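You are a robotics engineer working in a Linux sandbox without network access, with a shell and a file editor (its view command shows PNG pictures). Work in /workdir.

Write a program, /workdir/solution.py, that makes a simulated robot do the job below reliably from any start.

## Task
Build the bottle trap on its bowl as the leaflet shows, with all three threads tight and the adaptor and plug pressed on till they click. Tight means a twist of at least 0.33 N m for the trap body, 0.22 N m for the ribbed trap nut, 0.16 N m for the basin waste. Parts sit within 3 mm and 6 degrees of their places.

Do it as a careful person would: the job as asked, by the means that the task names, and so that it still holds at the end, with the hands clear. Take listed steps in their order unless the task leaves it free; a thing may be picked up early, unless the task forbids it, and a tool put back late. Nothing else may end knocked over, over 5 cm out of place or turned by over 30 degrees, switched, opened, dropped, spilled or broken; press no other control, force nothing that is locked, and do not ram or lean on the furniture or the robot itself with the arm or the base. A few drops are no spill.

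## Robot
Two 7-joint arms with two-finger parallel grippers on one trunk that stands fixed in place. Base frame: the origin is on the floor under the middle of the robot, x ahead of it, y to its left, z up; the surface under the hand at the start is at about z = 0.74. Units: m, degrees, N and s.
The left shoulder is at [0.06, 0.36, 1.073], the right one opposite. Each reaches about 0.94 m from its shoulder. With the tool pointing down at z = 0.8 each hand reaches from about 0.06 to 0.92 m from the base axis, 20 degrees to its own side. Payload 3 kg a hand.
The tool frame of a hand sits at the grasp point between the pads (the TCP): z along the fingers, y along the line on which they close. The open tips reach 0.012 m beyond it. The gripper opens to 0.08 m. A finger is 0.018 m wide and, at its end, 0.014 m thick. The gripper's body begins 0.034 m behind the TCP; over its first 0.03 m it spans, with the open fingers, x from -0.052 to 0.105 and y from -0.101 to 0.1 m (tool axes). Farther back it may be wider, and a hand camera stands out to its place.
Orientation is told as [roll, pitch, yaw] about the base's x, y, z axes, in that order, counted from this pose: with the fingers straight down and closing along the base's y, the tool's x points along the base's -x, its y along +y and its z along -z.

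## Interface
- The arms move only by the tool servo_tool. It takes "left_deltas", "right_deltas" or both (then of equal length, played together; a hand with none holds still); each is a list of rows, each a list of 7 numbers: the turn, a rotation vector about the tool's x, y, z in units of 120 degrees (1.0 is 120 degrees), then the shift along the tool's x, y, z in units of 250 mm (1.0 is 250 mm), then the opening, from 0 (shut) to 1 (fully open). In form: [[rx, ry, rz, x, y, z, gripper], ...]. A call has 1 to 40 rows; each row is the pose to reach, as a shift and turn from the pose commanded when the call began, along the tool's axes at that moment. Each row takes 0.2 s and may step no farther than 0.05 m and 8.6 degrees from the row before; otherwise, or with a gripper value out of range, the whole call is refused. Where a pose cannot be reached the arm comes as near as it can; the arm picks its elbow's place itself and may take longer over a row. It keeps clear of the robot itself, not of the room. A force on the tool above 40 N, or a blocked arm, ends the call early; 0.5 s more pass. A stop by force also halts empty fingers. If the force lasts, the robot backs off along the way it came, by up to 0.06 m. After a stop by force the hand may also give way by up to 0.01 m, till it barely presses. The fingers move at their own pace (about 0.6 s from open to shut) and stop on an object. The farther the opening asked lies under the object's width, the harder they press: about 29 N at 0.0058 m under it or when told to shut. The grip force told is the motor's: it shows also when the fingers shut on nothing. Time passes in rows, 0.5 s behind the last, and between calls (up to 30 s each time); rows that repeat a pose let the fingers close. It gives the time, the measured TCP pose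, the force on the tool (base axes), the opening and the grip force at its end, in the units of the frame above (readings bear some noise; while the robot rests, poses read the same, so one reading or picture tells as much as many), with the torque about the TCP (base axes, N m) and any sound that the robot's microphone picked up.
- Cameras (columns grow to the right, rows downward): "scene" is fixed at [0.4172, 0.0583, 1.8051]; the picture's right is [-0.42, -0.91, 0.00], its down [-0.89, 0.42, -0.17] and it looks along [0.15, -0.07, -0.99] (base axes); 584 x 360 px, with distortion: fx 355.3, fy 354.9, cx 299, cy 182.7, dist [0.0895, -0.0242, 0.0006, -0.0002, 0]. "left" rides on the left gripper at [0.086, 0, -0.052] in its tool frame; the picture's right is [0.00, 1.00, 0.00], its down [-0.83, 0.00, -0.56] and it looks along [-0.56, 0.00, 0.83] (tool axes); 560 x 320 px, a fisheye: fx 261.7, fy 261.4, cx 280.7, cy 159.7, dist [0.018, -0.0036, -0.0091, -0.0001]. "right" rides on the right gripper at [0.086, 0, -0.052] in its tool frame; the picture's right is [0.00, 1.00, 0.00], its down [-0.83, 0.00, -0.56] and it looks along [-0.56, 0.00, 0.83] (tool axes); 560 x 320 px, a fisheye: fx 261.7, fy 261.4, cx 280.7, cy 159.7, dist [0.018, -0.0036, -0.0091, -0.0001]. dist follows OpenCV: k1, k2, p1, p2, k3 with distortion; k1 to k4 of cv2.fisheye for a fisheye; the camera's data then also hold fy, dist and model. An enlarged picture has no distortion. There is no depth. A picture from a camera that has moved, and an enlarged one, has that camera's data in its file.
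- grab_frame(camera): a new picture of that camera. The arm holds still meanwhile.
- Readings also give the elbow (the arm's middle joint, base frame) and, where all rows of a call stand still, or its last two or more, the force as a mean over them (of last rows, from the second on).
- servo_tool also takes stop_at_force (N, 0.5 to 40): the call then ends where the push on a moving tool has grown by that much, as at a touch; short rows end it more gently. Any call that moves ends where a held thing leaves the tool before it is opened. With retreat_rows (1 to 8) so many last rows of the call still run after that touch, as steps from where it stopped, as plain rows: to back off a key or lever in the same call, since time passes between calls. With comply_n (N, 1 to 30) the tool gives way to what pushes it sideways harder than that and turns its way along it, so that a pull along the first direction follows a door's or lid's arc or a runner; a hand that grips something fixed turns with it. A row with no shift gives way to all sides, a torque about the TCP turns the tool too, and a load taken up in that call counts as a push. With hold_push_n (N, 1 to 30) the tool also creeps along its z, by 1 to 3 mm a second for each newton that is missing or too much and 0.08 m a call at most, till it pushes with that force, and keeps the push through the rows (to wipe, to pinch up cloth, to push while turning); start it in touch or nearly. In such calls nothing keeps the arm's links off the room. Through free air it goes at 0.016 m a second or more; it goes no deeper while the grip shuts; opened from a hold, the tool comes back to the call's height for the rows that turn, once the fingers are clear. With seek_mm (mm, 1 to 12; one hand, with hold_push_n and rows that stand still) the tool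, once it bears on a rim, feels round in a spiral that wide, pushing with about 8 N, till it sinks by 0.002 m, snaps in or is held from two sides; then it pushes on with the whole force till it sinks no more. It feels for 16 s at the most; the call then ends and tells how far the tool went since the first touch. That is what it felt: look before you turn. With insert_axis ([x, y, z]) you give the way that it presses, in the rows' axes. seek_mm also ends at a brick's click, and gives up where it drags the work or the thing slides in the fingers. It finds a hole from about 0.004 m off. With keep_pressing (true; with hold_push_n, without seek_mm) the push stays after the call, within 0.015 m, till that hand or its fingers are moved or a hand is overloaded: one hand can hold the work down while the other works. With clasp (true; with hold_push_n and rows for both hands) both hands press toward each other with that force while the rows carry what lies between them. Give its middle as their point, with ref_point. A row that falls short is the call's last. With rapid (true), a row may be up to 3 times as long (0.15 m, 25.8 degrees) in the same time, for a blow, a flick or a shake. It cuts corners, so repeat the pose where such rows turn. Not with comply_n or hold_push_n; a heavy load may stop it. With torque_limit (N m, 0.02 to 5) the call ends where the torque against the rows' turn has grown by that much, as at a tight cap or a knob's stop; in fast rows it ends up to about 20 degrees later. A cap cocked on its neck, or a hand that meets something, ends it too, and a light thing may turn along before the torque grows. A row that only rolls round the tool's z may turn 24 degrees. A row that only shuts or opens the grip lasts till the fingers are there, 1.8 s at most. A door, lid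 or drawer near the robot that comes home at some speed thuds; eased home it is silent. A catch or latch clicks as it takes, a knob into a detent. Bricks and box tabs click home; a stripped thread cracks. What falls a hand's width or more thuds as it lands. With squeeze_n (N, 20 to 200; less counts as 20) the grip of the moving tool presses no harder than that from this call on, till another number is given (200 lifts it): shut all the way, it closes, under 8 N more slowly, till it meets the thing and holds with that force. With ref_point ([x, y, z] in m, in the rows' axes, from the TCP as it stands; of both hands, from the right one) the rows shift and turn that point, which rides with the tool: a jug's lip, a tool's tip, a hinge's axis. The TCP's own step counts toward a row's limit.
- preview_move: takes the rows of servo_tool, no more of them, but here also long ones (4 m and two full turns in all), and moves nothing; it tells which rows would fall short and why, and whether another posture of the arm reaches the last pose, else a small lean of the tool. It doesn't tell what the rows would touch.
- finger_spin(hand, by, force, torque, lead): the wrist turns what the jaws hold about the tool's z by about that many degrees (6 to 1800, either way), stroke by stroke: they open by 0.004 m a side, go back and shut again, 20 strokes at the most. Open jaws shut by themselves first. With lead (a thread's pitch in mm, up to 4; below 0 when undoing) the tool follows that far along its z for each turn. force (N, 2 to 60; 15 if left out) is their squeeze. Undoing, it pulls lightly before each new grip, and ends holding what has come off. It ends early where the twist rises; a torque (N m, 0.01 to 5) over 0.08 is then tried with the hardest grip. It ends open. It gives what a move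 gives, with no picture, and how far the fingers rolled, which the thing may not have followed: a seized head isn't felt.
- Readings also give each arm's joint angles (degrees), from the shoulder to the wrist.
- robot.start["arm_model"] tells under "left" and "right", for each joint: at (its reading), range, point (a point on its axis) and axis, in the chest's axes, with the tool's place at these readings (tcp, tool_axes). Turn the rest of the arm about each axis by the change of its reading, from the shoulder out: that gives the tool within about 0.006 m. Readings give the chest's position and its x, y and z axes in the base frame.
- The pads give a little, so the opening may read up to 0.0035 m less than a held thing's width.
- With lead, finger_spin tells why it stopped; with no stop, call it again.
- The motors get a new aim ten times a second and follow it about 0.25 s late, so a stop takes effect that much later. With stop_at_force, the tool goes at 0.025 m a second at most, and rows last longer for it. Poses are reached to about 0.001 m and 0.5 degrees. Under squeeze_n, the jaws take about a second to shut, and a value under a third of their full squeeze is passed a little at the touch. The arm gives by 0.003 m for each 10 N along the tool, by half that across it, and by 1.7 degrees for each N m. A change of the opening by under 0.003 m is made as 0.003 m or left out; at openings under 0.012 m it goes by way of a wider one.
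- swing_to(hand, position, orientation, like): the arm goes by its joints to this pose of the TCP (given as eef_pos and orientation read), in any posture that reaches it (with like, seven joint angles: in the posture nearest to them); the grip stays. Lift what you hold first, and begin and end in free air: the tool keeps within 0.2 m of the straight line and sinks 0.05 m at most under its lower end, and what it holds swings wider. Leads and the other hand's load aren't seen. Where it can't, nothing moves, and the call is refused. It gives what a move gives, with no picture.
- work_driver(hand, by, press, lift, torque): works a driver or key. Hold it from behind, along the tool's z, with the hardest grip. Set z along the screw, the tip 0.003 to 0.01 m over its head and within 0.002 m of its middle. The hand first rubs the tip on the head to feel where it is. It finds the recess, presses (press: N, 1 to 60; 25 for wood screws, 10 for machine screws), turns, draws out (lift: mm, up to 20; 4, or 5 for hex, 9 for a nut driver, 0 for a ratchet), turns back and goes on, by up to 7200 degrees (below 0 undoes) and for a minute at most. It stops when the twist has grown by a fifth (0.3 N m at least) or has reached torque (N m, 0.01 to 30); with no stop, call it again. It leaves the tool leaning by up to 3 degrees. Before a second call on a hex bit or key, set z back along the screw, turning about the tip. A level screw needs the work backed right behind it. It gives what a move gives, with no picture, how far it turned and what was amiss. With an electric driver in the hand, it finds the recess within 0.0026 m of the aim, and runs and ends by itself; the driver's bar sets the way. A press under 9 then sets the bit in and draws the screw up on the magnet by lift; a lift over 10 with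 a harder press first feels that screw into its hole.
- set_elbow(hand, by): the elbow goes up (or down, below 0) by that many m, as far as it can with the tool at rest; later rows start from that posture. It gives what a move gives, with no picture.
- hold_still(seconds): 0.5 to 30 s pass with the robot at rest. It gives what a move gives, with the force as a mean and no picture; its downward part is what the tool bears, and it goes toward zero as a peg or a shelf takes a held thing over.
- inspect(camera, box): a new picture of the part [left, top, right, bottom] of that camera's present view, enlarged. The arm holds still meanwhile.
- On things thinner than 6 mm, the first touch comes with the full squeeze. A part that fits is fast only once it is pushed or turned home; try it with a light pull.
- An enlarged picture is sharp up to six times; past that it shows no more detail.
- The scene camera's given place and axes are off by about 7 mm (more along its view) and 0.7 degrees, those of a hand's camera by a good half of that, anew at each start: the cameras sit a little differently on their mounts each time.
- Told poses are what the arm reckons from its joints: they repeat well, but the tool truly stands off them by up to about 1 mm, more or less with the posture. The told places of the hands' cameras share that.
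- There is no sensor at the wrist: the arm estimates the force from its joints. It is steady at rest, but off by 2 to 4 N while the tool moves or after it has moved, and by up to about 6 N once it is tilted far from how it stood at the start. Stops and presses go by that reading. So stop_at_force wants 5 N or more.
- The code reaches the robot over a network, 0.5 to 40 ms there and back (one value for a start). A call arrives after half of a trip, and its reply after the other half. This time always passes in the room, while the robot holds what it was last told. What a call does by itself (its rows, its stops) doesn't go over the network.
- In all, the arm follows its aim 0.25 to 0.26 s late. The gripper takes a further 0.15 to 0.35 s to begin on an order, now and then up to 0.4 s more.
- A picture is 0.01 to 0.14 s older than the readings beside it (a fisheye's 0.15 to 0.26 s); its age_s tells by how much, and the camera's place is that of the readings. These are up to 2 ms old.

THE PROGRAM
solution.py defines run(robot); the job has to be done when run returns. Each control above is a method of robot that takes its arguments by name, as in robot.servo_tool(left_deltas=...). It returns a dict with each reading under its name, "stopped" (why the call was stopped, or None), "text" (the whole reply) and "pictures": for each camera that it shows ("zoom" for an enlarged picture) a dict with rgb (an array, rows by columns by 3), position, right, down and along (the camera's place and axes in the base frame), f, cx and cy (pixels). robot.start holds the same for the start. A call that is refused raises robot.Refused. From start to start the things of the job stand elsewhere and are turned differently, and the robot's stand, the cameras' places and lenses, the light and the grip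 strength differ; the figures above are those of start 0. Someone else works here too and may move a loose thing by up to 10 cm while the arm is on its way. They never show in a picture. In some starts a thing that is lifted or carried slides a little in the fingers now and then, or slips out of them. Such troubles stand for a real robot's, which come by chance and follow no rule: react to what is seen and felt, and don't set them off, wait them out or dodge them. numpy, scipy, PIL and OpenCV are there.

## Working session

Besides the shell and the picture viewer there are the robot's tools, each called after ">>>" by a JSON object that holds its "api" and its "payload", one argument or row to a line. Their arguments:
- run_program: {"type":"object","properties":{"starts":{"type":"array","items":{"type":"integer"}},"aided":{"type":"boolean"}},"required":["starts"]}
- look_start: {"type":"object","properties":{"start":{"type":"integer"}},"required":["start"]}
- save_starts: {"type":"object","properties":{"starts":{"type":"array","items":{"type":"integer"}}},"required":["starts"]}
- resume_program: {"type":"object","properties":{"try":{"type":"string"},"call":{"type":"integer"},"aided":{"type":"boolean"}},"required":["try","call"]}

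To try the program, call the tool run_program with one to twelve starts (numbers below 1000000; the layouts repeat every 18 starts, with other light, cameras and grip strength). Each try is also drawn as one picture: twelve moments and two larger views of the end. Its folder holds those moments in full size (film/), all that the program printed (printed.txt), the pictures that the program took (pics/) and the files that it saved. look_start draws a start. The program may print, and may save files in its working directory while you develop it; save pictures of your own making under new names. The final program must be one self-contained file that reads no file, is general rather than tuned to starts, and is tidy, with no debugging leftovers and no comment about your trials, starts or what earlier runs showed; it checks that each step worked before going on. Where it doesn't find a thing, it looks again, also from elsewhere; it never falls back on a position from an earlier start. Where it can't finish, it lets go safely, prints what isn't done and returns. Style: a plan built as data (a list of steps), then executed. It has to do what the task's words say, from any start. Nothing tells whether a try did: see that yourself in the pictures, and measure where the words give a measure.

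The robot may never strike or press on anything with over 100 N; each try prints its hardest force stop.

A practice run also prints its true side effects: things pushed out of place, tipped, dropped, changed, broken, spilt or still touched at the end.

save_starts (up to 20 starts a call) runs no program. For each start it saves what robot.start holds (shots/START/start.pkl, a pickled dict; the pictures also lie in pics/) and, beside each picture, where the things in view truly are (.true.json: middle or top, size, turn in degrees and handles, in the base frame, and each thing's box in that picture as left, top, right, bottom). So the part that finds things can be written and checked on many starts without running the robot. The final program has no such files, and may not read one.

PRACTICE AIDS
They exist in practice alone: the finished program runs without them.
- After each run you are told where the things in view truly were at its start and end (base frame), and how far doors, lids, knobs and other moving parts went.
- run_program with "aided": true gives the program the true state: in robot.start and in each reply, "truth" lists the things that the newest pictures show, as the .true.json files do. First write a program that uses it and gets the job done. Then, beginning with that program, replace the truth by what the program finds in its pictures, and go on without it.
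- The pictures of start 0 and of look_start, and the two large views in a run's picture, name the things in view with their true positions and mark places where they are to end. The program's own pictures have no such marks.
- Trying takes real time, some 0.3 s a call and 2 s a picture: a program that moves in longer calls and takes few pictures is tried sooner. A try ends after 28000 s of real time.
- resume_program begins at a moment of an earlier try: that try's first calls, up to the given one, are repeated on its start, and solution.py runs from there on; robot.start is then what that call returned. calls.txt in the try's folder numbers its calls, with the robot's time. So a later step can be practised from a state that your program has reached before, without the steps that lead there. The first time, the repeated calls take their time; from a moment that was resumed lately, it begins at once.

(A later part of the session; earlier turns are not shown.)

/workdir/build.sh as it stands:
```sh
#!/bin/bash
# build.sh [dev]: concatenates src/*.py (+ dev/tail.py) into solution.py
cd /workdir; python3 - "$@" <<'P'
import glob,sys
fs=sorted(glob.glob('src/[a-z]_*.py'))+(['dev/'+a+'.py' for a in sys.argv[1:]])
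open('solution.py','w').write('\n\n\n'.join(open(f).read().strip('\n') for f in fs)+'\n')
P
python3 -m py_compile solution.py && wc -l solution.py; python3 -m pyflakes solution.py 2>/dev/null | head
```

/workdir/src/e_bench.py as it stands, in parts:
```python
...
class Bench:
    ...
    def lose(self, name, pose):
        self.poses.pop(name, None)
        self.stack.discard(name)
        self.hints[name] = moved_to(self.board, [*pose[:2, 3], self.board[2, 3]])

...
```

```bash
cd /workdir && sed -n 330,600p src/f_job.py
```

```text
            try:
                self.straddle(arm, name, pose, grip)
                self.clasp(arm, name, grip)
            finally:
                bench.lose(name, pose)
            arm.load = Load(name, inverse(arm.pose) @ pose, arm.width, pose)
            arm.rise(0.03)
            return arm
        raise Mishap(f"the {PARTS[name].title} is not where it seemed to be")

    def close_in(self, arm, name, pose, grip):
        """Take hold of a part from the side; gives the part's pose."""
        self.travel(arm, grip.on(pose) @ shift(0, 0, -HOVER))
        arm.set_jaws(grip.opening)
        seen = self.spot(arm, name, pose, 6 * MM)
        if seen is not None:
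            pose = shift(*(grip.on(seen) - grip.on(pose))[:3, 3] * LEVEL) @ pose if name in self.bench.stack else seen
        arm.engaged = True
        arm.move(grip.on(pose) @ shift(0, 0, -0.045))
        arm.feel(grip.on(pose), 8)
        if not near(arm.pose, grip.on(pose), 4 * MM, 4):
            raise Mishap(f"the {arm.side} hand could not get round the {PARTS[name].title}")
        self.clasp(arm, name, grip)
        return pose

    def back_off(self, arm):
        """Let go and draw back along the fingers."""
        arm.set_jaws(max(arm.opening, arm.width + 0.02))
        arm.move(arm.aim @ shift(0, 0, -HOVER), 0.015)
        arm.engaged = False

    def hand_over(self, giver):
        """Pass a part that is held by its foot to the other hand, which takes it by its top."""
        taker, load, meetings = self.other(giver), giver.load, []
        for ahead, swivel, roll, side in lattice([0.45, 0.55], [-20, 0, 20], range(0, 360, 45), [1, -1]):
            pose = shift(ahead, 0, 1.06) @ turn("z", swivel - 90 * giver.sign) @ turn("y", 90) @ turn("z", roll)
            tool = pose @ inverse(load.pose)
            meetings.append((pose, tool, Grip(PARTS[load.name].top, side * np.cross(tool[:3, 1], pose[:3, 2]))))
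        aside = np.array([0, HOVER * giver.sign, 0])
        costs = (self.rate(giver, [tool for _, tool, _ in meetings], WIDEST, approach=aside)
                 + self.rate(taker, [grip.on(pose) for pose, _, grip in meetings], WIDEST, approach=-aside))
        pose, tool, grip = meetings[costs.argmin()]
        self.travel(giver, tool)
        self.look_in_hand(giver, giver.look(pose[:3, 3], 0.06))
        giver.engaged = True
        try:
            pose = self.close_in(taker, load.name, giver.pose @ load.pose, grip)
        finally:
            giver.engaged = False
        self.back_off(giver)
        taker.load, taker.engaged = replace(load, pose=inverse(taker.pose) @ pose, width=taker.width), False
        return taker

    def can_place(self, arm, seat):
        return np.isfinite(self.placings(arm, arm.load.name, arm.load.pose, seat, arm.load.opening)[0])

    def fetch(self, name, seat):
        """Get a part into a hand that can bring it to its seat; gives that arm.

        One that is taken by its foot goes from hand to hand. One that can't go there at once is first put aside."""
        for _ in range(3):
            arm = self.pick(name, seat)
            if arm.load.pose[2, 2] > 0.6:
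                arm = self.hand_over(arm)
            if self.can_place(arm, seat):
                return arm
            self.put_aside(arm)
        raise Mishap(f"there is no way to bring the {PARTS[name].title} to its place")

    def look_in_hand(self, arm, picture):
        """Find how the part sits in the fingers. It counts as unmoved unless the picture clearly says otherwise,
        which a view along its axis hardly can."""
        load, held, pivot = arm.load, arm.pose @ arm.load.pose, arm.pose @ shift(0, 0, 4 * MM)
        guesses = [pivot @ turn("xy", (roll, pitch)) @ inverse(pivot) @ held for pitch in (0, -8, 8, -16, 16, -28, 28)
                   for roll in ((0, -8, 8, -16, 16, -24, 24) if load.pinched else (0,))]
        slides = lattice(span(-0.01, 0.01, MM), span(-2 * MM, 2 * MM, MM) if load.pinched else [0], span(-0.01, 0.01, MM))
        matches = [self.recognise(load.name, guesses, picture, slides @ arm.pose[:3, :3].T,
                                  firmness(3, 6) if load.pinched else firmness((3, 0.5, 3), (2, 6, 2), arm.pose))]
        if not load.pinched:
            share, pose = self.recognise(load.name, [held @ turn("z", yaw) for yaw in (0, -6, 6)], picture,
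                                         np.zeros((1, 3)), firmness(0.4, (1, 1, 8), held))
            matches.append((share + 0.1 + 0.2 * (unit((held - picture.pose)[:3, 3]) @ held[:3, 2]) ** 8, pose))
        share, pose = best_of(matches, 1)[0]
        if share > SURE:
            load.pose = inverse(arm.pose) @ pose

    def take_aim(self, arm, seat, onto):
        """Look at the held part and at the one that it goes onto; gives the seat and whether it was seen.
        The flatter the view, the less it counts along its line of sight."""
        bench, held = self.bench, arm.pose @ arm.load.pose
        top = apply(held, UP * PARTS[arm.load.name].shape.height)
        mouth = apply(bench.poses[onto], UP * PARTS[onto].shape.height) if onto else held[:3, 3]
        picture = arm.look((top + mouth) / 2 - 0.005 * UP, length(top - mouth) / 2 + 0.035)
        self.look_in_hand(arm, picture)
        if not onto or not picture.shows(mouth, 0.018):
            return seat, not onto
        share, pose = self.recognise(onto, [bench.poses[onto]], picture, level(4 * MM, MM), firmness((3, 3, 0.2), (0.5, 0.5, 2)))
        if share < 0.7 * SURE:
            return seat, False
        change, sight = (apply(pose, UP * PARTS[onto].shape.height) - mouth) * LEVEL, unit(mouth - picture.pose[:3, 3])
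        doubt = max(0, 1 - (sight[2] / length(sight * LEVEL)) ** 2)
        bench.poses[onto] = shift(*change - doubt * unit(sight * LEVEL) * (change @ unit(sight * LEVEL))) @ bench.poses[onto]
        return moved_to(seat, [*bench.poses[onto][:2, 3], seat[2, 3]]), True

    def lower(self, arm, goal, enough):
        """Feel the tool down toward the goal till it is low enough. Where the part catches, try a little aside,
        mostly along the line of sight."""
        sight = unit((arm.pose[:3, :3] @ LENS) * LEVEL)
        for along, across in ((0, 0), (0, 0), (2, 0), (-2, 0), (1, 1.7), (-1, 1.7), (-1, -1.7), (1, -1.7), (4, 0), (-4, 0)):
            aside = shift(*(along * sight + across * np.cross(UP, sight)) * MM) @ goal
            if along:
                arm.move(raised(arm.aim, 4 * MM), 4 * MM)
                arm.move(moved_to(aside, [*aside[:2, 3], arm.aim[2, 3]]), 4 * MM)
            arm.feel(aside, 6)
            if arm.pose[2, 3] < enough:
                return
        arm.rise(0.03)
        raise Mishap(f"the {PARTS[arm.load.name].title} caught on its way down")

    def set_down(self, arm, seat, fall, onto=None):
        """Lower the held part to within fall of its seat, aiming at the part that it goes onto, and let go: it slides
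        the rest of the way. A ring only goes till the fingers meet something."""
        bench, load = self.bench, arm.load
        mouth = bench.top(bench.stack) if onto else seat[2, 3]

        def carrying(foot):
            place = moved_to(seat, [*seat[:2, 3], foot])
            return (place if self.keyed(load.name, seat) else aligned(arm.pose @ load.pose, place)) @ inverse(load.pose)

        for _ in range(3):
            cost, planned = self.placings(arm, load.name, load.pose, seat, load.opening)
            if np.isinf(cost):
                raise Mishap(f"the {PARTS[load.name].title} can't be set down as it is held")
            seat = raised(planned @ load.pose, seat[2, 3] - (planned @ load.pose)[2, 3])
            self.travel(arm, raised(seat, mouth + 0.04 - seat[2, 3]) @ inverse(load.pose))
            seat, aimed = self.take_aim(arm, seat, onto)
            if apart(carrying(mouth), planned)[1] < 8:
                break
        arm.move(carrying(mouth + 0.01), 0.015)
        if not aimed:
            seat, _ = self.take_aim(arm, seat, onto)
            arm.move(carrying(mouth + 0.008))
        if PARTS[load.name].wall:
            arm.feel(carrying(max(seat[2, 3], mouth - 0.012) - MM), 5)
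        else:
            self.lower(arm, carrying(seat[2, 3] - 3 * MM), carrying(seat[2, 3] + fall)[2, 3])
        bench.poses[load.name] = aligned(arm.pose @ load.pose, seat)
        arm.set_jaws(load.opening)
        arm.rise(0.03 + (max(0, bench.top(bench.stack) - arm.aim[2, 3]) if onto else 0))

    def put_aside(self, arm, fall=0.012):
        """Set the held part down on a bare spot: upright if the hand allows, else the way that it lay."""
        spot, shape, taken = self.bench.free_spot(arm.sign, self.holder(arm)), PARTS[arm.load.name].shape, arm.load.taken
        lying = spot @ shift(*-apply(taken, shape.middle)[:2], 3 * MM - apply(taken, shape.skin)[:, 2].min()) @ taken
        self.set_down(arm, spot if self.can_place(arm, spot) else lying, fall)

    def examine(self, arm, name, seat):
        """Bring the pose of a part on the trap up to date: it may be on this seat, below it or stuck above it."""
        bench, shape = self.bench, PARTS[name].shape
        rim = max(bench.top(bench.stack - {name}) - seat[2, 3], 0)
        guesses = [raised(seat, rise) @ turn("z", yaw) for rise in sorted(np.arange(0 if PARTS[name].wall else -0.012, rim + 0.009, 3 * MM), key=abs)
                   for yaw in range(0, 360, 360 if shape.round else 10)]
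        guesses += [raised(seat, rim - 4 * MM) @ turn("z", yaw) @ shift(aside * MM, 0, 0) @ turn("y", slant) for yaw in range(0, 360, 30)
                    for slant, aside in ((8, 0), (16, 1), (26, 3), (36, 6), (46, 9)) if shape.round]
        point = apply(seat, UP * max(shape.height - 0.02, rim / 2))
        for yaws in (range(-180, 180, 30), (50, 80), (-50, -80)):
            if self.face(arm, point, 0.17, yaws):
                share, pose = self.recognise(name, guesses, arm.look(point, 0.04 + shape.radius / 2),
                                             level(4.5 * MM, 1.5 * MM), firmness(4, 6))
                if share > SURE:
                    bench.poses[name] = upright(pose, shape.middle) if name in bench.stack else pose
                    return
        if name in bench.poses:
            bench.lose(name, seat)
        raise Mishap(f"the {PARTS[name].title} is not on the trap")

    def stand_over(self, name, pose, arms, grips, motion=np.eye(4)):
        """Bring the handiest arm over a part on the trap that is to make this motion; gives the arm and its grip."""
        costs = np.array([sum(self.rate(arm, [move @ grip.on(pose) for grip in grips], grips[0].opening, self.bench.stack | {name})
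                              for move in (np.eye(4), motion)) / 2
                          + [grip.awkwardness(pose) + 10 * abs(grip.across @ pose[:3, 2]) for grip in grips] for arm in arms])
        if np.isinf(costs.min()):
            raise Mishap(f"no hand can get over the {PARTS[name].title}")
        which, how = np.unravel_index(costs.argmin(), costs.shape)
        self.travel(arms[which], raised(grips[how].on(pose), HOVER))
        return arms[which], grips[how]

    def push(self, arm, name, axis, grip, opening, depth, force):
        """Set the fingertips on a part's top, that far apart about an upright axis, and press them down
        by depth or to that force; gives the reply."""
        touch = replace(grip, band=(0, 8)).on(moved_to(axis, [*axis[:2, 3], self.bench.top([name])]))
        arm.move(raised(touch, 0.02), 0.015)
        arm.set_jaws(opening)
        arm.move(raised(touch, 0.004))
        reply = arm.feel(raised(touch, -depth), force, 1.2 * MM)
        arm.move(raised(touch, 0.05), 0.015)
        return reply

    def settle(self, name, seat):
        """Take a ring that hangs askew on the trap, level it about its low side and ease it down; gives the arm."""
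        bench, pose, part = self.bench, self.bench.poses[name], PARTS[name]
        radii, mouth = part.shape.solids[0].section[:, 0], bench.top(bench.stack)
        righted = upright(pose, -radii.min() * unit(pose[2, :3] * LEVEL))
        righted[2, 3] = min(mouth - MM, bench.top([name]) - part.shape.height)
        righting = righted @ inverse(pose)
        grips = [grip for lean in (0, 15, -15, 30, -30) for grip in all_round((radii.max() / MM, 3.5), lean)]
        arm, grip = self.stand_over(name, pose, self.arms, grips, righting)
        try:
            self.straddle(arm, name, pose, grip)
        finally:
            bench.lose(name, pose)
        arm.set_jaws(2 * radii.mean() + MM)
        arm.follow(arm.rows_to(righting @ arm.aim, 2.5 * MM))
        arm.feel(raised(arm.aim, max(seat[2, 3] - righted[2, 3], -0.012)), 5)
        arm.set_jaws(grip.opening)
        arm.rise(0.05)
        return arm

    def steady(self, name, band):
        """Hold a mounted part from the side, camera down, with the arm that the work from above needs less.
        That arm comes by its joints, since in another posture its wrist would reach the board."""
        pose = self.bench.poses[name]
        grips, above = all_round(band, -95), [raised(grip.on(pose), 0.07) for grip in all_round(band)]
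        starts = [grip.on(pose) @ shift(0, 0, -HOVER) for grip in grips]
        costs = np.array([self.rate(arm, [grip.on(pose) for grip in grips], WIDEST, self.bench.stack, approach=0 * UP)
                          + self.rate(arm, starts, WIDEST, approach=0.15 * UP)
                          + [4 * (1 + arm.sign * grip.on(pose)[1, 2]) for grip in grips]
                          + self.rate(self.other(arm), above, WIDEST).min() for arm in self.arms])
        if np.isinf(costs.min()):
            raise Mishap(f"no hand can hold the {PARTS[name].title}")
        which, how = np.unravel_index(costs.argmin(), costs.shape)
        for arm in self.arms:
            self.park(arm)
        arm, start = self.arms[which], raised(starts[how], 0.15)
        arm.swing(start, arm.linkage.solve([start])[0][0])
        self.close_in(arm, name, pose, grips[how])

    def tighten(self, arm, torque):
        """With the fingers round a thread, turn it on by small steps; tells whether it came to bear that torque."""
        slack = arm.mean_twist()
        for _ in range(20):
            arm.follow([arm.aim @ turn("z", 1.2)] * 2)
            if slack - arm.twist > torque and slack - arm.mean_twist() > torque:
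                return True
        return False

    def free_hands(self, fall=0.012):
        """Let go of the trap and put down whatever is still held."""
        for arm in self.arms:
            if arm.engaged:
                self.back_off(arm)
        for arm in self.arms:
            if arm.load:
                self.put_aside(arm, fall)

    def finish(self):
        with suppress(Mishap):
            self.free_hands(fall=HOVER)
        for arm in self.arms:
            with suppress(Mishap):
                self.park(arm)
```

```bash
cd /workdir && cat dev/tail.py; cat dev/lg.sh; cat dev/sub.py; ls runs | tail -30
```

```text
# ---------------------------------------------------------------- development only
import json, pickle, time, traceback
np.set_printoptions(suppress=True, linewidth=200, precision=1)
CFG = json.load(open('/workdir/dev/cfg.json'))
TRUE = dict(bowl='trap bowl', seal='bowl seal', dip='dip tube', body='trap body', pipe='inlet pipe', cone='cone seal', slip='slip ring', nut='ribbed trap nut', adaptor='waste adaptor', waste='basin waste', plug='click plug')
DEV = dict(calls=0, truth={}, clock=0, t0=time.time(), pics=0, shots=[])
LOG = None
def log(*a):
    global LOG
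    LOG = LOG or open('log.txt', 'w'); print(f"[{DEV['calls']} {DEV['clock']:.0f}s]", *a, file=LOG, flush=True)
def versus(name, pose):
    t = DEV['truth'].get(TRUE[name])
    if t is None: return f"at {apply(pose, PARTS[name].shape.middle) * 1e3} tilt {tilt(pose):.0f}"
    mid = apply(pose, PARTS[name].shape.middle + [0.014 * (name == 'body'), 0, 0])
    return f"err {(mid - t['centre']) * 1e3} tilt {tilt(pose):.0f}/{t['tilt']} true {np.array(t['centre']) * 1e3} yaw {t['yaw']} ft {t['foot_top_z']}"
_call = Arm.call
def call(self, control, **k):
    DEV['calls'] += 1
    try: r = _call(self, control, **k)
    except Mishap as m:
        DEV['calls'] -= 1; log('REFUSED', m); raise
    DEV['clock'] = r.get('clock', DEV['clock'])
    for t in r.get('truth', []): DEV['truth'][t['name']] = t
    x = ' | '.join(l for l in r['text'].split('\n') if not l.startswith(('left_', 'right_', 'clock', 'chest', 'left joints', 'right joints')))
    x = x.replace("the force on the tool changed by as much as was asked; the commanded pose now lies on the row's line, as far along as the tool got", 'TOUCH')
    s = self.side
    if control not in ('inspect', 'grab_frame'):
        log(f"  . {s[0]} {control[:5]}{len(k.get(s + '_deltas', []))} {self.pose[:3, 3] * 1e3} {np.array(r[s + '_orientation'])} w{self.width * 1e3:.1f} g{r[s + '_gripper_force']:.0f} F{np.array(r[s + '_contact_force'])} Tz{self.twist:.2f} q7 {np.degrees(self.joints[6]):.0f} {x[:260]}")
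    if control in ('inspect', 'grab_frame') and CFG.get('keep'):
        d = dict(list(r['pictures'].values())[0]); d['rgb'] = cv2.imencode('.png', d['rgb'])[1]
        DEV['shots'].append((DEV['calls'], s, d, self.camera.error.copy(), r.get('truth')))
    return r
Arm.call = call
_match = match
def match(shape, guesses, picture, covers, reach, doubt):
    share, pose = _match(shape, guesses, picture, covers, reach, doubt)
    name = next(n for n, p in PARTS.items() if p.shape is shape)
    DEV['pics'] += 1; tag = f"ov{DEV['pics']:03d}_{name}"
    log(f"{tag} share {share:.2f} moved {(pose - guesses[0])[:3, 3] * 1e3} {versus(name, pose)}")
    im = np.ascontiguousarray(picture.rgb[..., ::-1]); pts, _, _, hit = picture.pairs(shape, pose, covers, 0.5 * MM)
    for u, h in zip(picture.pixels(pts), hit): cv2.circle(im, tuple(np.round(u * 8).astype(int).tolist()), 9, (0, 255, 0) if h else (255, 0, 255), -1, cv2.LINE_AA, 3)
    cv2.putText(im, f"{tag} {share:.2f}", (5, 22), 0, 0.7, (0, 255, 255), 2); cv2.imwrite(tag + '.jpg', im)
    if CFG.get('keep'):
        names = {id(p.shape): n for n, p in PARTS.items()}
        DEV['shots'].append((DEV['calls'], 'match', tag, picture.told, picture.camera.error.copy(), guesses[:1], [(names.get(id(c)) or round(c.solids[0].low[1] * 2e3), p) for c, p in covers], len(guesses), len(reach), share, pose, DEV['truth'].get(TRUE[name])))
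    return share, pose
_hunt = hunt
def hunt(part, stances, *a):
    t = time.process_time(); found = _hunt(part, stances, *a); share, pose = (found + [(0, None)])[0]; name = next(n for n, p in PARTS.items() if p is part)
    log(f"hunt {name} x{len(stances)} {share:.2f} {time.process_time() - t:.0f}s", '' if pose is None else versus(name, pose), [round(f[0], 2) for f in found[1:3]])
    return found
_cal = Scout.calibrate
def cal(self, arm):
    _cal(self, arm); log('calibrated', arm.side, arm.camera.error * [1e3, 1e3, 1e3, 57.3, 57.3, 57.3], versus('bowl', self.bench.board), 'leaflet', self.bench.leaflet[:3, 3] * 1e3, (DEV['truth'].get('bottle trap leaflet') or {}).get('centre'))
Scout.calibrate = cal
_choose = Fitter.choose
def choose(self, name, seat=None, flipping=False, margin=ROOMY):
    c = _choose(self, name, seat, flipping, margin); log('choose', name, 'seat' * (seat is not None), 'flip' * flipping, 'tight' * (margin < ROOMY), c and (c[0].side, c[1].lean, c[1].pinch, c[1].across.round(2).tolist())); return c
Fitter.choose = choose
class Stop(Exception): pass
def wrap(cls):
    do = cls.do
    def run_step(self, fitter):
        k = PLAN.index(self)
        if DEV.pop('restore', None):
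            fitter.bench.__dict__.update(STATE['bench'])
            for arm, (error, aim, opening) in zip(fitter.arms, STATE['arms']): arm.camera.error = error
            exec(CFG.get('patch', ''), globals(), dict(fitter=fitter, bench=fitter.bench, step=self))
        if str(self) == CFG.get('stop'): raise Stop
        number = k + DEV.get('first', 0)
        log(f"=== {number} {self} (try {fitter.setbacks}) real {time.time() - DEV['t0']:.0f}s cpu {time.process_time():.0f}s")
        if not fitter.setbacks:
            start = fitter.arms[0].robot.start
            pickle.dump(dict(step=number, calls=DEV['calls'], truth=DEV['truth'], bench=fitter.bench.__dict__, arms=[(a.camera.error, a.aim, a.opening) for a in fitter.arms],
                             start=dict(arm_model=start['arm_model'], pictures={s: {**start['pictures'][s], 'rgb': np.broadcast_to(np.uint8(0), (320, 560, 1))} for s in ('left', 'right')})), open(f'state{number}.pkl', 'wb'))
        try:
            if self.name in CFG.get('aside', []) and not fitter.setbacks:
                log('ASIDE', self.name); fitter.put_aside(fitter.pick(self.name))
            if CFG.get('prove'): fitter.bench.toppled.add('pipe')
            do(self, fitter)
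        except Mishap as m:
            log('MISHAP', m); DEV['mishaps'] = DEV.get('mishaps', 0) + 1
            if DEV['mishaps'] >= CFG.get('mishaps', 99): print('MISHAP', self, m); raise Stop
            raise
        if self.name: log('done:', versus(self.name, fitter.bench.poses[self.name]))
    cls.do = run_step
for cls in (Survey, Clear, Put, Prove, Screw, Press): wrap(cls)
_run = run
def run(robot):
    global STATE
    if robot.start['clock'] > 5:
        CFG.update(CFG['resume'][min(CFG['resume'], key=lambda k: abs(float(k) - robot.start['clock']))])
        STATE = pickle.load(open('/workdir/runs/' + CFG['state'], 'rb')); del PLAN[:STATE['step']]
        robot.start.update(STATE['start']); DEV.update(restore=True, first=STATE['step'], calls=STATE['calls'], truth=STATE['truth'])
    for t in robot.start.get('truth', []): DEV['truth'][t['name']] = t
    try: _run(robot)
    except Stop: print('stopped early')
    except Exception: log(traceback.format_exc()); print(traceback.format_exc()[-900:])
    log(f"END real {time.time() - DEV['t0']:.0f}s cpu {time.process_time():.0f}s")
    if CFG.get('keep'): pickle.dump(DEV['shots'], open('shots.pkl', 'wb'))
#!/bin/bash
# lg.sh run [from-step] [width]: log without moves
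awk -v s="${2:-0}" '/=== /{on=($4>=s)} on' /workdir/runs/$1/log.txt | grep -v '  \. ' | grep -v '_bowl share.*XX' | sed 's/ true \[.*//' | cut -c1-${3:-170}
def sub(f,a,b):
    f='/workdir/src/'+f if '/' not in f else f
    s=open(f).read(); assert s.count(a)==1,(f,a[:60],s.count(a)); open(f,'w').write(s.replace(a,b))
038_start224
038_start225
038_start226
038_start227
039_start228
039_start229
039_start230
039_start231
039_start232
039_start233
039_start237
039_start238
039_start241
039_start242
040_start230
041_start230
042_start230
043_start230
044_start243
044_start244
044_start245
044_start246
044_start247
044_start248
044_start249
044_start250
044_start251
044_start252
044_start253
044_start260
```

```bash
cd /workdir && cat > dev/cfg.json <<'E'
{"mishaps":6,"keep":1,"resume":{"154":{"state":"044_start252/state2.pkl","patch":"bench.lose('seal', bench.board)","stop":"put the trap body onto the dip tube"}}}
E
./build.sh tail
```

```text
1855 solution.py
```

>>> {"api": "resume_program", "payload": {
  "try": "044_start252",
  "call": 68,
  "aided": true
}}

```text
start 252: the program ran to its end; ended at 213 s after 29 calls; force stops 0; side effects: none; picture: runs/045_start252/film.png
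truly, at the start (base frame, m): bowl seal middle [0.573, 0.25, 0.763], turned -90.0 degrees; dip tube middle [0.592, -0.042, 0.776], turned -77.0 degrees; inlet pipe middle [0.672, 0.113, 0.796], turned -77.0 degrees; cone seal middle [0.573, -0.15, 0.763], turned -90.0 degrees; slip ring middle [0.743, 0.15, 0.763], turned -90.0 degrees; trap body middle [0.637, -0.354, 0.778], turned -26.0 degrees; ribbed trap nut middle [0.769, -0.125, 0.762], turned -84.0 degrees; waste adaptor middle [0.654, -0.247, 0.77], turned 133.0 degrees; basin waste middle [0.753, 0.272, 0.776], turned -96.0 degrees; click plug middle [0.551, 0.383, 0.769], turned 106.0 degrees; trap bowl middle [0.683, 0.0, 0.778], turned -90.0 degrees; bottle trap board middle [0.648, 0.0, 0.759], turned -90.0 degrees; bottle trap leaflet middle [0.936, -0.086, 0.873], turned -93.0 degrees
truly, at the end (base frame, m): bowl seal middle [0.683, 0.0, 0.794], turned -96.0 degrees; dip tube middle [0.683, -0.001, 0.796], turned -77.0 degrees; inlet pipe middle [0.672, 0.113, 0.796], turned -77.0 degrees; cone seal middle [0.573, -0.15, 0.763], turned -90.0 degrees; slip ring middle [0.743, 0.15, 0.763], turned -90.0 degrees; trap body middle [0.637, -0.354, 0.778], turned -26.0 degrees; ribbed trap nut middle [0.769, -0.125, 0.762], turned -84.0 degrees; waste adaptor middle [0.654, -0.247, 0.77], turned 133.0 degrees; basin waste middle [0.753, 0.272, 0.776], turned -96.0 degrees; click plug middle [0.551, 0.383, 0.769], turned 106.0 degrees; trap bowl middle [0.683, 0.0, 0.778], turned -90.0 degrees; bottle trap board middle [0.648, 0.0, 0.759], turned -90.0 degrees; bottle trap leaflet middle [0.936, -0.086, 0.873], turned -93.0 degrees; setting grid middle [0.607, 0.0, 0.559], turned -90.0 degrees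; mosaic border board middle [0.607, 0.0, 0.55], turned -90.0 degrees; cream and green tile middle [0.495, -0.2, 0.557], turned 180.0 degrees
stopped early
```

```bash
cd /workdir && dev/lg.sh 045_start252 0 200; echo '{"mishaps":16,"keep":1,"resume":{}}' > dev/cfg.json; for f in a_geometry b_parts c_vision; do cat src/$f.py; done | head -330
```

```text
[50 0s] === 2 put the bowl seal onto the bowl (try 0) real 168s cpu 0s
[52 156s] ov001_seal share 0.79 moved [ 2.4 -7.4  5.4] err [-0.9  1.  -1.6] tilt 39/39
[64 186s] ov002_seal share 0.81 moved [-0.3 -1.5  0.5] err [-0.9 -0.3 -0.3] tilt 1/0
[64 186s] done: err [-0.9 -0.3 -0.8] tilt 0/0
[64 186s] === 3 put the dip tube onto the bowl (try 0) real 214s cpu 3s
[64 186s] choose dip seat   ('right', 0, 0, [-0.87, -0.5, 0.0])
[67 190s] ov003_dip share 0.87 moved [-0.7  0.2  0.3] err [-0.4  0.   0. ] tilt 0/0
[73 202s] ov004_dip share 0.77 moved [0.3 0.3 0.3] err [-0.8  0.4 -0.2] tilt 0/0
[73 202s] ov005_dip share 0.76 moved [0.2 0.2 0.2] err [-0.9  0.4 -0.3] tilt 0/0
[73 202s] ov006_bowl share 0.68 moved [-0.2 -1.8  0. ] err [-1.  -0.5 -0.5] tilt 0/0
[79 213s] ov007_dip share 0.83 moved [2.  0.5 0.5] err [0.4 1.1 0.2] tilt 1/0
[79 213s] done: err [ 0.4  1.1 -0.2] tilt 0/0
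[79 213s] END real 262s cpu 6s
from collections import Counter
from contextlib import suppress
from copy import copy, deepcopy
from dataclasses import dataclass, replace
from functools import lru_cache

import cv2
import numpy as np
from scipy.optimize import least_squares
from scipy.spatial.transform import Rotation

# ---------------------------------------------------------------- poses (4 x 4, metres)

MM = 0.001
UP, LEVEL = np.array([0.0, 0.0, 1.0]), np.array([1.0, 1.0, 0.0])


def shift(*offset):
    pose = np.eye(4)
    pose[:3, 3] = offset
    return pose


def turn(axis, degrees):
    pose = np.eye(4)
    pose[:3, :3] = Rotation.from_euler(axis, degrees, degrees=True).as_matrix()
    return pose


DOWN = turn("y", 180)


def twist(six):
    """The pose made of a shift and a rotation vector."""
    pose = shift(*six[:3])
    pose[:3, :3] = Rotation.from_rotvec(six[3:]).as_matrix()
    return pose


def untwist(pose):
    return np.r_[pose[:3, 3], Rotation.from_matrix(pose[:3, :3]).as_rotvec()]


def inverse(pose):
    return np.linalg.inv(pose)


def apply(pose, points):
    return points @ pose[:3, :3].T + pose[:3, 3]


def moved_to(pose, position):
    pose = pose.copy()
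    pose[:3, 3] = position
    return pose


def raised(pose, height):
    return shift(0, 0, height) @ pose


def aligned(pose, target):
    """The pose moved onto the target's axis and foot with the least turn."""
    swing = Rotation.align_vectors([target[:3, 2]], [pose[:3, 2]])[0].as_rotvec()
    return moved_to(twist([0, 0, 0, *swing]) @ pose, target[:3, 3])


def upright(pose, point):
    """The pose set straight up about a point of its own."""
    straight = aligned(pose, np.eye(4))
    return moved_to(straight, apply(pose, point) - apply(straight, point))


def about(point, motion):
    """The motion carried out about a point instead of the origin."""
    return shift(*point) @ motion @ shift(*-point)


def apart(first, second):
    """The distance and the degrees between two poses."""
    change = untwist(inverse(first) @ second)
    return length(change[:3]), np.degrees(length(change[3:]))


def near(first, second, distance, degrees):
    return all(np.less(apart(first, second), (distance, degrees)))


def between(first, second, share):
    return first @ twist(share * untwist(inverse(first) @ second))


def length(vectors):
    return np.linalg.norm(vectors, axis=-1)


def unit(vectors):
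    return vectors / np.maximum(length(vectors), 1e-12)[..., None]


def tilt(pose):
    """Degrees between a pose's z axis and the vertical."""
    return np.degrees(np.arccos(np.clip(pose[2, 2], -1, 1)))


def lattice(*axes):
    return np.stack(np.meshgrid(*axes, indexing="ij"), -1).reshape(-1, len(axes))


def span(start, end, step):
    """Evenly spread values or points from start to end, no farther apart than step."""
    return np.linspace(start, end, 1 + int(np.ceil(np.linalg.norm(np.subtract(end, start)) / step)))


# ---------------------------------------------------------------- shapes (given in mm)

class Lathe:
    """A solid of revolution, from the corners (radius, height) of its cross-section."""
    GRAIN = 0.1 * MM

    def __init__(self, *section, place=np.eye(4)):
        self.section, self.place = np.array(section) * MM, place
        self.sides = list(zip(self.section, np.roll(self.section, -1, 0)))
        cut = np.zeros((1000, 400), np.uint8)
        cv2.fillPoly(cut, [np.int32(np.round(self.section / self.GRAIN)) + (0, 20)], 1)
        self.core = cv2.erode(cut, np.ones((5, 5))) > 0
        rings = np.vstack([span(a, b, 3 * MM) for a, b in self.sides])
        self.skin = apply(place, np.vstack([self.circle(r, z)[0] for r, z in rings]))
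        self.rims = [self.circle(r, z) for r, z in self.section if r > 0]

    @staticmethod
    def circle(radius, height):
        count = 1 + int(2 * np.pi * radius / (2.5 * MM))
        angle = 2 * np.pi * np.arange(count) / count
        cos, sin = np.cos(angle), np.sin(angle)
        return np.c_[radius * cos, radius * sin, np.full(count, height)], np.c_[-sin, cos, 0 * cos]

    def contains(self, points):
        x, y, z = (apply(inverse(self.place), points) / self.GRAIN).T
        return self.core[np.clip(z + 20.5, 0, 999).astype(int), np.minimum(np.hypot(x, y) + 0.5, 399).astype(int)].T

    def lines(self, eye):
        """Points and directions of the rims and of the outline as seen from eye."""
        x, y, z = apply(inverse(self.place), eye)
        lines = list(self.rims)
        for (r0, z0), (r1, z1) in self.sides:
            if z1 - z0 > 3 * MM:
                cosine = (r0 + (z - z0) * (r1 - r0) / (z1 - z0)) / max(np.hypot(x, y), MM)
                for angle in np.arctan2(y, x) + np.arccos([cosine] if abs(cosine) < 1 else []) * [[1], [-1]]:
                    for cos, sin in zip(np.cos(angle), np.sin(angle)):
                        lines.append(segment([r0 * cos, r0 * sin, z0], [r1 * cos, r1 * sin, z1], 2 * MM))
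        points, directions = map(np.vstack, zip(*lines))
        return apply(self.place, points), directions @ self.place[:3, :3].T


class Box:
    """A block between two corners."""

    def __init__(self, low, high, place=np.eye(4), grain=3):
        self.low, self.high, self.place = np.array(low) * MM, np.array(high) * MM, place
        corners = lattice(*zip(self.low, self.high))
        step = max(3 * MM, length(self.high - self.low) / 60)
        edges = [segment(a, b, step) for a in corners for b in corners if (b > a).sum() == (b != a).sum() == 1]
        self.edges = [np.vstack(part) for part in zip(*edges)]
        points = lattice(*(span(a, b, grain * MM) for a, b in zip(self.low, self.high)))
        self.skin = apply(place, points[((points == self.low) | (points == self.high)).any(1)])

    def contains(self, points):
        points = apply(inverse(self.place), points)
        return ((points > self.low + 0.2 * MM) & (points < self.high - 0.2 * MM)).all(-1)

    def lines(self, eye):
        return apply(self.place, self.edges[0]), self.edges[1] @ self.place[:3, :3].T


def segment(start, end, step):
    points = span(start, end, step)
    return (points[1:] + points[:-1]) / 2, unit(np.diff(points, axis=0))


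class Shape:
    """A rigid thing made of solids. Its origin is the middle of its foot."""
    RAY = np.cumsum(np.geomspace(0.4, 4.5, 64)) * MM

    def __init__(self, *solids):
        self.solids = solids
        self.skin = np.vstack([solid.skin for solid in solids])
        self.height = solids[0].skin[:, 2].max()
        self.middle = UP * self.height / 2
        self.flip = about(self.middle, DOWN)
        self.radius = length(self.skin - self.middle).max()
        self.round = len(solids) == 1
        self.sketches = {}

    def resting(self, leaning):
        """Poses on a level surface through the origin: each stable one, and with leaning also slanted ones."""
        radii, heights = self.solids[0].section.T

        def stance(slant):
            return np.max(radii * np.sin(np.radians(slant)) - (heights - self.middle[2]) * np.cos(np.radians(slant)))

        slants = [0, 180] + [a for a in range(1, 180) if stance(a - 1) > stance(a) <= stance(a + 1)] + leaning
        poses = []
        for slant in slants:
            rolls = [0] if self.round or slant in (0, 180) else [-80, 80]
            for bearing in range(0, 360, 360 if self.round and slant in (0, 180) else 15):
                poses += [shift(0, 0, stance(slant)) @ turn("z", bearing) @ turn("y", slant) @ turn("z", roll)
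                          @ shift(*-self.middle) for roll in rolls]
        return poses

    def hides(self, points, eye):
        """Which points this shape covers from eye."""
        rays = unit(eye - points)
        begin = np.maximum(((self.middle - points) * rays).sum(1) - self.radius, 0)
        probes = points[:, None] + rays[:, None] * (begin[:, None] + self.RAY)[..., None]
        return np.any([solid.contains(probes).any(1) for solid in self.solids], axis=0)

    def edges(self, eye):
        points, directions = map(np.vstack, zip(*(solid.lines(eye) for solid in self.solids)))
        seen = ~self.hides(points, eye)
        return points[seen], directions[seen]

    def sketch(self, eye):
        """A thinned set of edges, shared between similar views."""
        x, y, z = eye - self.middle
        bearing = np.degrees(np.arctan2(y, x))
        key = (0 if self.round else 10 * round(bearing / 10), 4 * round(np.degrees(np.arctan2(np.hypot(x, y), z)) / 4),
               2 ** (round(2 * np.log2(length(eye - self.middle))) / 2))
        if key not in self.sketches:
            edges = self.edges(self.middle + (turn("z", key[0]) @ turn("y", key[1]))[:3, 2] * key[2])
            self.sketches[key] = [part[::1 + len(part) // 130] for part in edges]
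        return [apply(turn("z", bearing if self.round else 0), part) for part in self.sketches[key]]
# ---------------------------------------------------------------- the kit

TABLE = 0.74
WHITE = (-0.45, -0.4, 0.04), (2, 0.06, 0.5)
GREY = (-1.4, -0.4, 0.06), (0.25, 0.06, 0.5)
BLACK = (-3, -0.4, -0.1), (-0.4, 0.15, 0.6)
CHROME = (-0.9, -0.4, 0.05), (2, 0.06, 0.6)
BLUE = (-1.5, -1.5, 0.35), (1, -0.15, 2)
RED = (-1.5, 0.25, -0.4), (1, 2, 0.4)


@dataclass(frozen=True)
class Part:
    """tint bounds its lightness, redness and blueness against the board. top and foot are the bands
    (radius, height in mm) that the jaws take from either end; a ring is pinched at the radius wall.
    A part with no foot band looks the same either way up."""
    title: str
    tint: tuple
    shape: Shape
    top: tuple = None
    foot: tuple = None
    wall: float = None


PARTS = {
    "bowl": Part("bowl", WHITE, Shape(Lathe((21.5, 12), (27, 12.5), (27, 39.4), (24, 39.4), (24, 51), (21.5, 51)))),
    "cone": Part("cone seal", BLUE, Shape(Lathe((17.4, 0), (19, 0), (20, 5.1), (16.5, 5.1), (16.5, 0.9))), wall=16.6),
    "slip": Part("slip ring", RED, Shape(Lathe((17.1, 0), (19.9, 0), (19.9, 3.7), (17, 3.7), (16.1, 1.3))),
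                 top=(20, 3.5), wall=16.6),
    "adaptor": Part("adaptor", BLACK, Shape(Lathe(
        (16.3, 0), (21, 0), (21, 21.5), (24.4, 21.5), (24.4, 35.1), (20, 35.1), (20, 21.7), (12.9, 21.7), (12.9, 18.1),
        (16.3, 18.1))), top=(24.4, 28), foot=(21, 6)),
    "seal": Part("bowl seal", BLACK, Shape(Lathe((24.3, 0.2), (28, 0.2), (28, 2.5), (24.3, 2.5))), wall=24.5),
    "pipe": Part("inlet pipe", WHITE, Shape(Lathe((13.9, 0), (16.1, 0), (16.1, 87.1), (13.9, 87.1))), top=(16, 73)),
    "body": Part("trap body", WHITE, Shape(
        Lathe((25.5, 0), (28.4, 0), (28.4, 14.1), (27.6, 14.1), (27.6, 52), (20, 60), (20, 75.9), (17.3, 75.9),
              (17.3, 59.2), (25.5, 51)),
        Lathe((14, 22), (16.6, 22), (16.6, 42), (19.3, 42), (19.3, 56), (15.7, 56), (15.7, 44.3), (14, 44.3),
              place=shift(0, 0, 0.035) @ turn("y", 90))), top=(20, 70), foot=(28.4, 5)),
    "dip": Part("dip tube", GREY, Shape(Lathe(
        (10.6, 0), (13, 0), (13, 32), (23.5, 32), (23.5, 33.8), (16, 33.8), (16, 47.5), (12.5, 47.5), (12.5, 34.4),
        (10.6, 34.4))), top=(16, 46.5), foot=(13, 8)),
    "waste": Part("basin waste", CHROME, Shape(Lathe(
        (17.6, 0), (20.2, 0), (20.2, 45.7), (29.1, 45.7), (29.1, 47.1), (19, 47.1), (17.6, 44.1))),
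        top=(29.1, 45), foot=(20.2, 8)),
    "nut": Part("trap nut", WHITE, Shape(Lathe(
        (20.9, 0), (24.5, 0), (24.5, 18.7), (16.2, 18.7), (16.2, 17), (20.9, 17))), top=(24.4, 15), foot=(24.4, 4)),
    "plug": Part("plug", CHROME, Shape(Lathe(
        (0, 0), (6.3, 0), (6.3, 23.8), (26, 23.8), (26, 30.9), (23.5, 33.5), (0, 33.5))), top=(26, 32), foot=(6.3, 8)),
}

# The board's origin is the foot of its bowl. Each ring is laid out on a peg.
BOARD = Shape(Box((-183, -430, -12), (113, 430, 0)), Box((-183, 423, 0), (113, 430, 9)),
              Box((-183, -430, 0), (113, -423, 9)), Box((-50, 325, 0), (-10, 365, 27)))
PEGS = [Lathe((0, 0), (base, 0), (base, 9), (boss, 9), (boss, 12.4), (0, 12.4), place=shift(x * MM, y * MM, 0))
        for x, y, base, boss in ((-110, 250, 25.8, 22.4), (-110, -150, 17.8, 15), (60, 150, 17.8, 15))]
SOCKET = Lathe((27, 0), (36, 0), (36, 10), (27, 10))
LEAFLET = Box((-8, -218, 0), (8, 218, 315), place=turn("y", 30))
# ---------------------------------------------------------------- seeing

def gradient(layers, blur):
    """Each pixel's slope in whichever layer is the steepest there."""
    layers = cv2.GaussianBlur(layers, (0, 0), blur)
    slopes = np.stack([cv2.Sobel(layers, -1, 1, 0), cv2.Sobel(layers, -1, 0, 1)], -1)
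    return np.take_along_axis(slopes, length(slopes).argmax(2)[..., None, None], 2)[:, :, 0]


class Picture:
    """A hand camera's picture, kept as distances to the nearest edge of each direction."""
    DIRECTIONS = 12

    def __init__(self, data, camera):
        self.camera, self.rgb = camera, data["rgb"]
        self.told = np.eye(4)
        self.told[:3] = np.c_[data["right"], data["down"], data["along"], data["position"]]
        self.focus, self.centre, self.fisheye = float(data["f"]), (float(data["cx"]), float(data["cy"])), data.get("dist")
        self.size = self.rgb.shape[1::-1]
        self.tints = cv2.blur(np.log(self.rgb + np.float32(5)) @ np.float32([[0.33, 1, 0], [0.33, -1, -1], [0.33, 0, 1]]), (3, 3))
        light = np.sqrt(self.rgb + np.float32(10)) @ np.float32([[0.33, 0.6], [0.33, 0], [0.33, -0.6]])
        fine, broad = (gradient(light, blur * (1 if self.fisheye is None else 0.6)) for blur in (1.2, 3.5))
        floor = max(0.3, 3 * np.percentile(length(fine), 30))
        crisp = length(fine) - length(broad) > floor / 2
        dx, dy = np.moveaxis(np.int16(200 * fine), 2, 0).copy()
        self.edge = crisp & (cv2.Canny(dx, dy, 200 * floor, 320 * floor, L2gradient=True) > 0)
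        self.direction = np.arctan2(dy, dx) / np.pi * self.DIRECTIONS
        self.distance = self.distances(self.edge)

    def distances(self, edge):
        layers, half = np.full((self.DIRECTIONS, *edge.shape), 255, np.uint8), self.DIRECTIONS / 2
        for k, layer in enumerate(layers):
            alike = edge & (np.abs((self.direction - k + half) % self.DIRECTIONS - half) < 1.2)
            layer[1:-1, 1:-1] = 4 * np.minimum(cv2.distanceTransform(np.uint8(~alike), cv2.DIST_L2, 3), 63)[1:-1, 1:-1]
        return layers

    def only(self, part, wood):
        """The picture with just the edges that border on the part's colour."""
        picture, coloured = copy(self), np.uint8(self.coloured(part, self.tints, wood))
        picture.distance = self.distances(self.edge & (cv2.dilate(coloured, np.ones((7, 7))) > 0))
```

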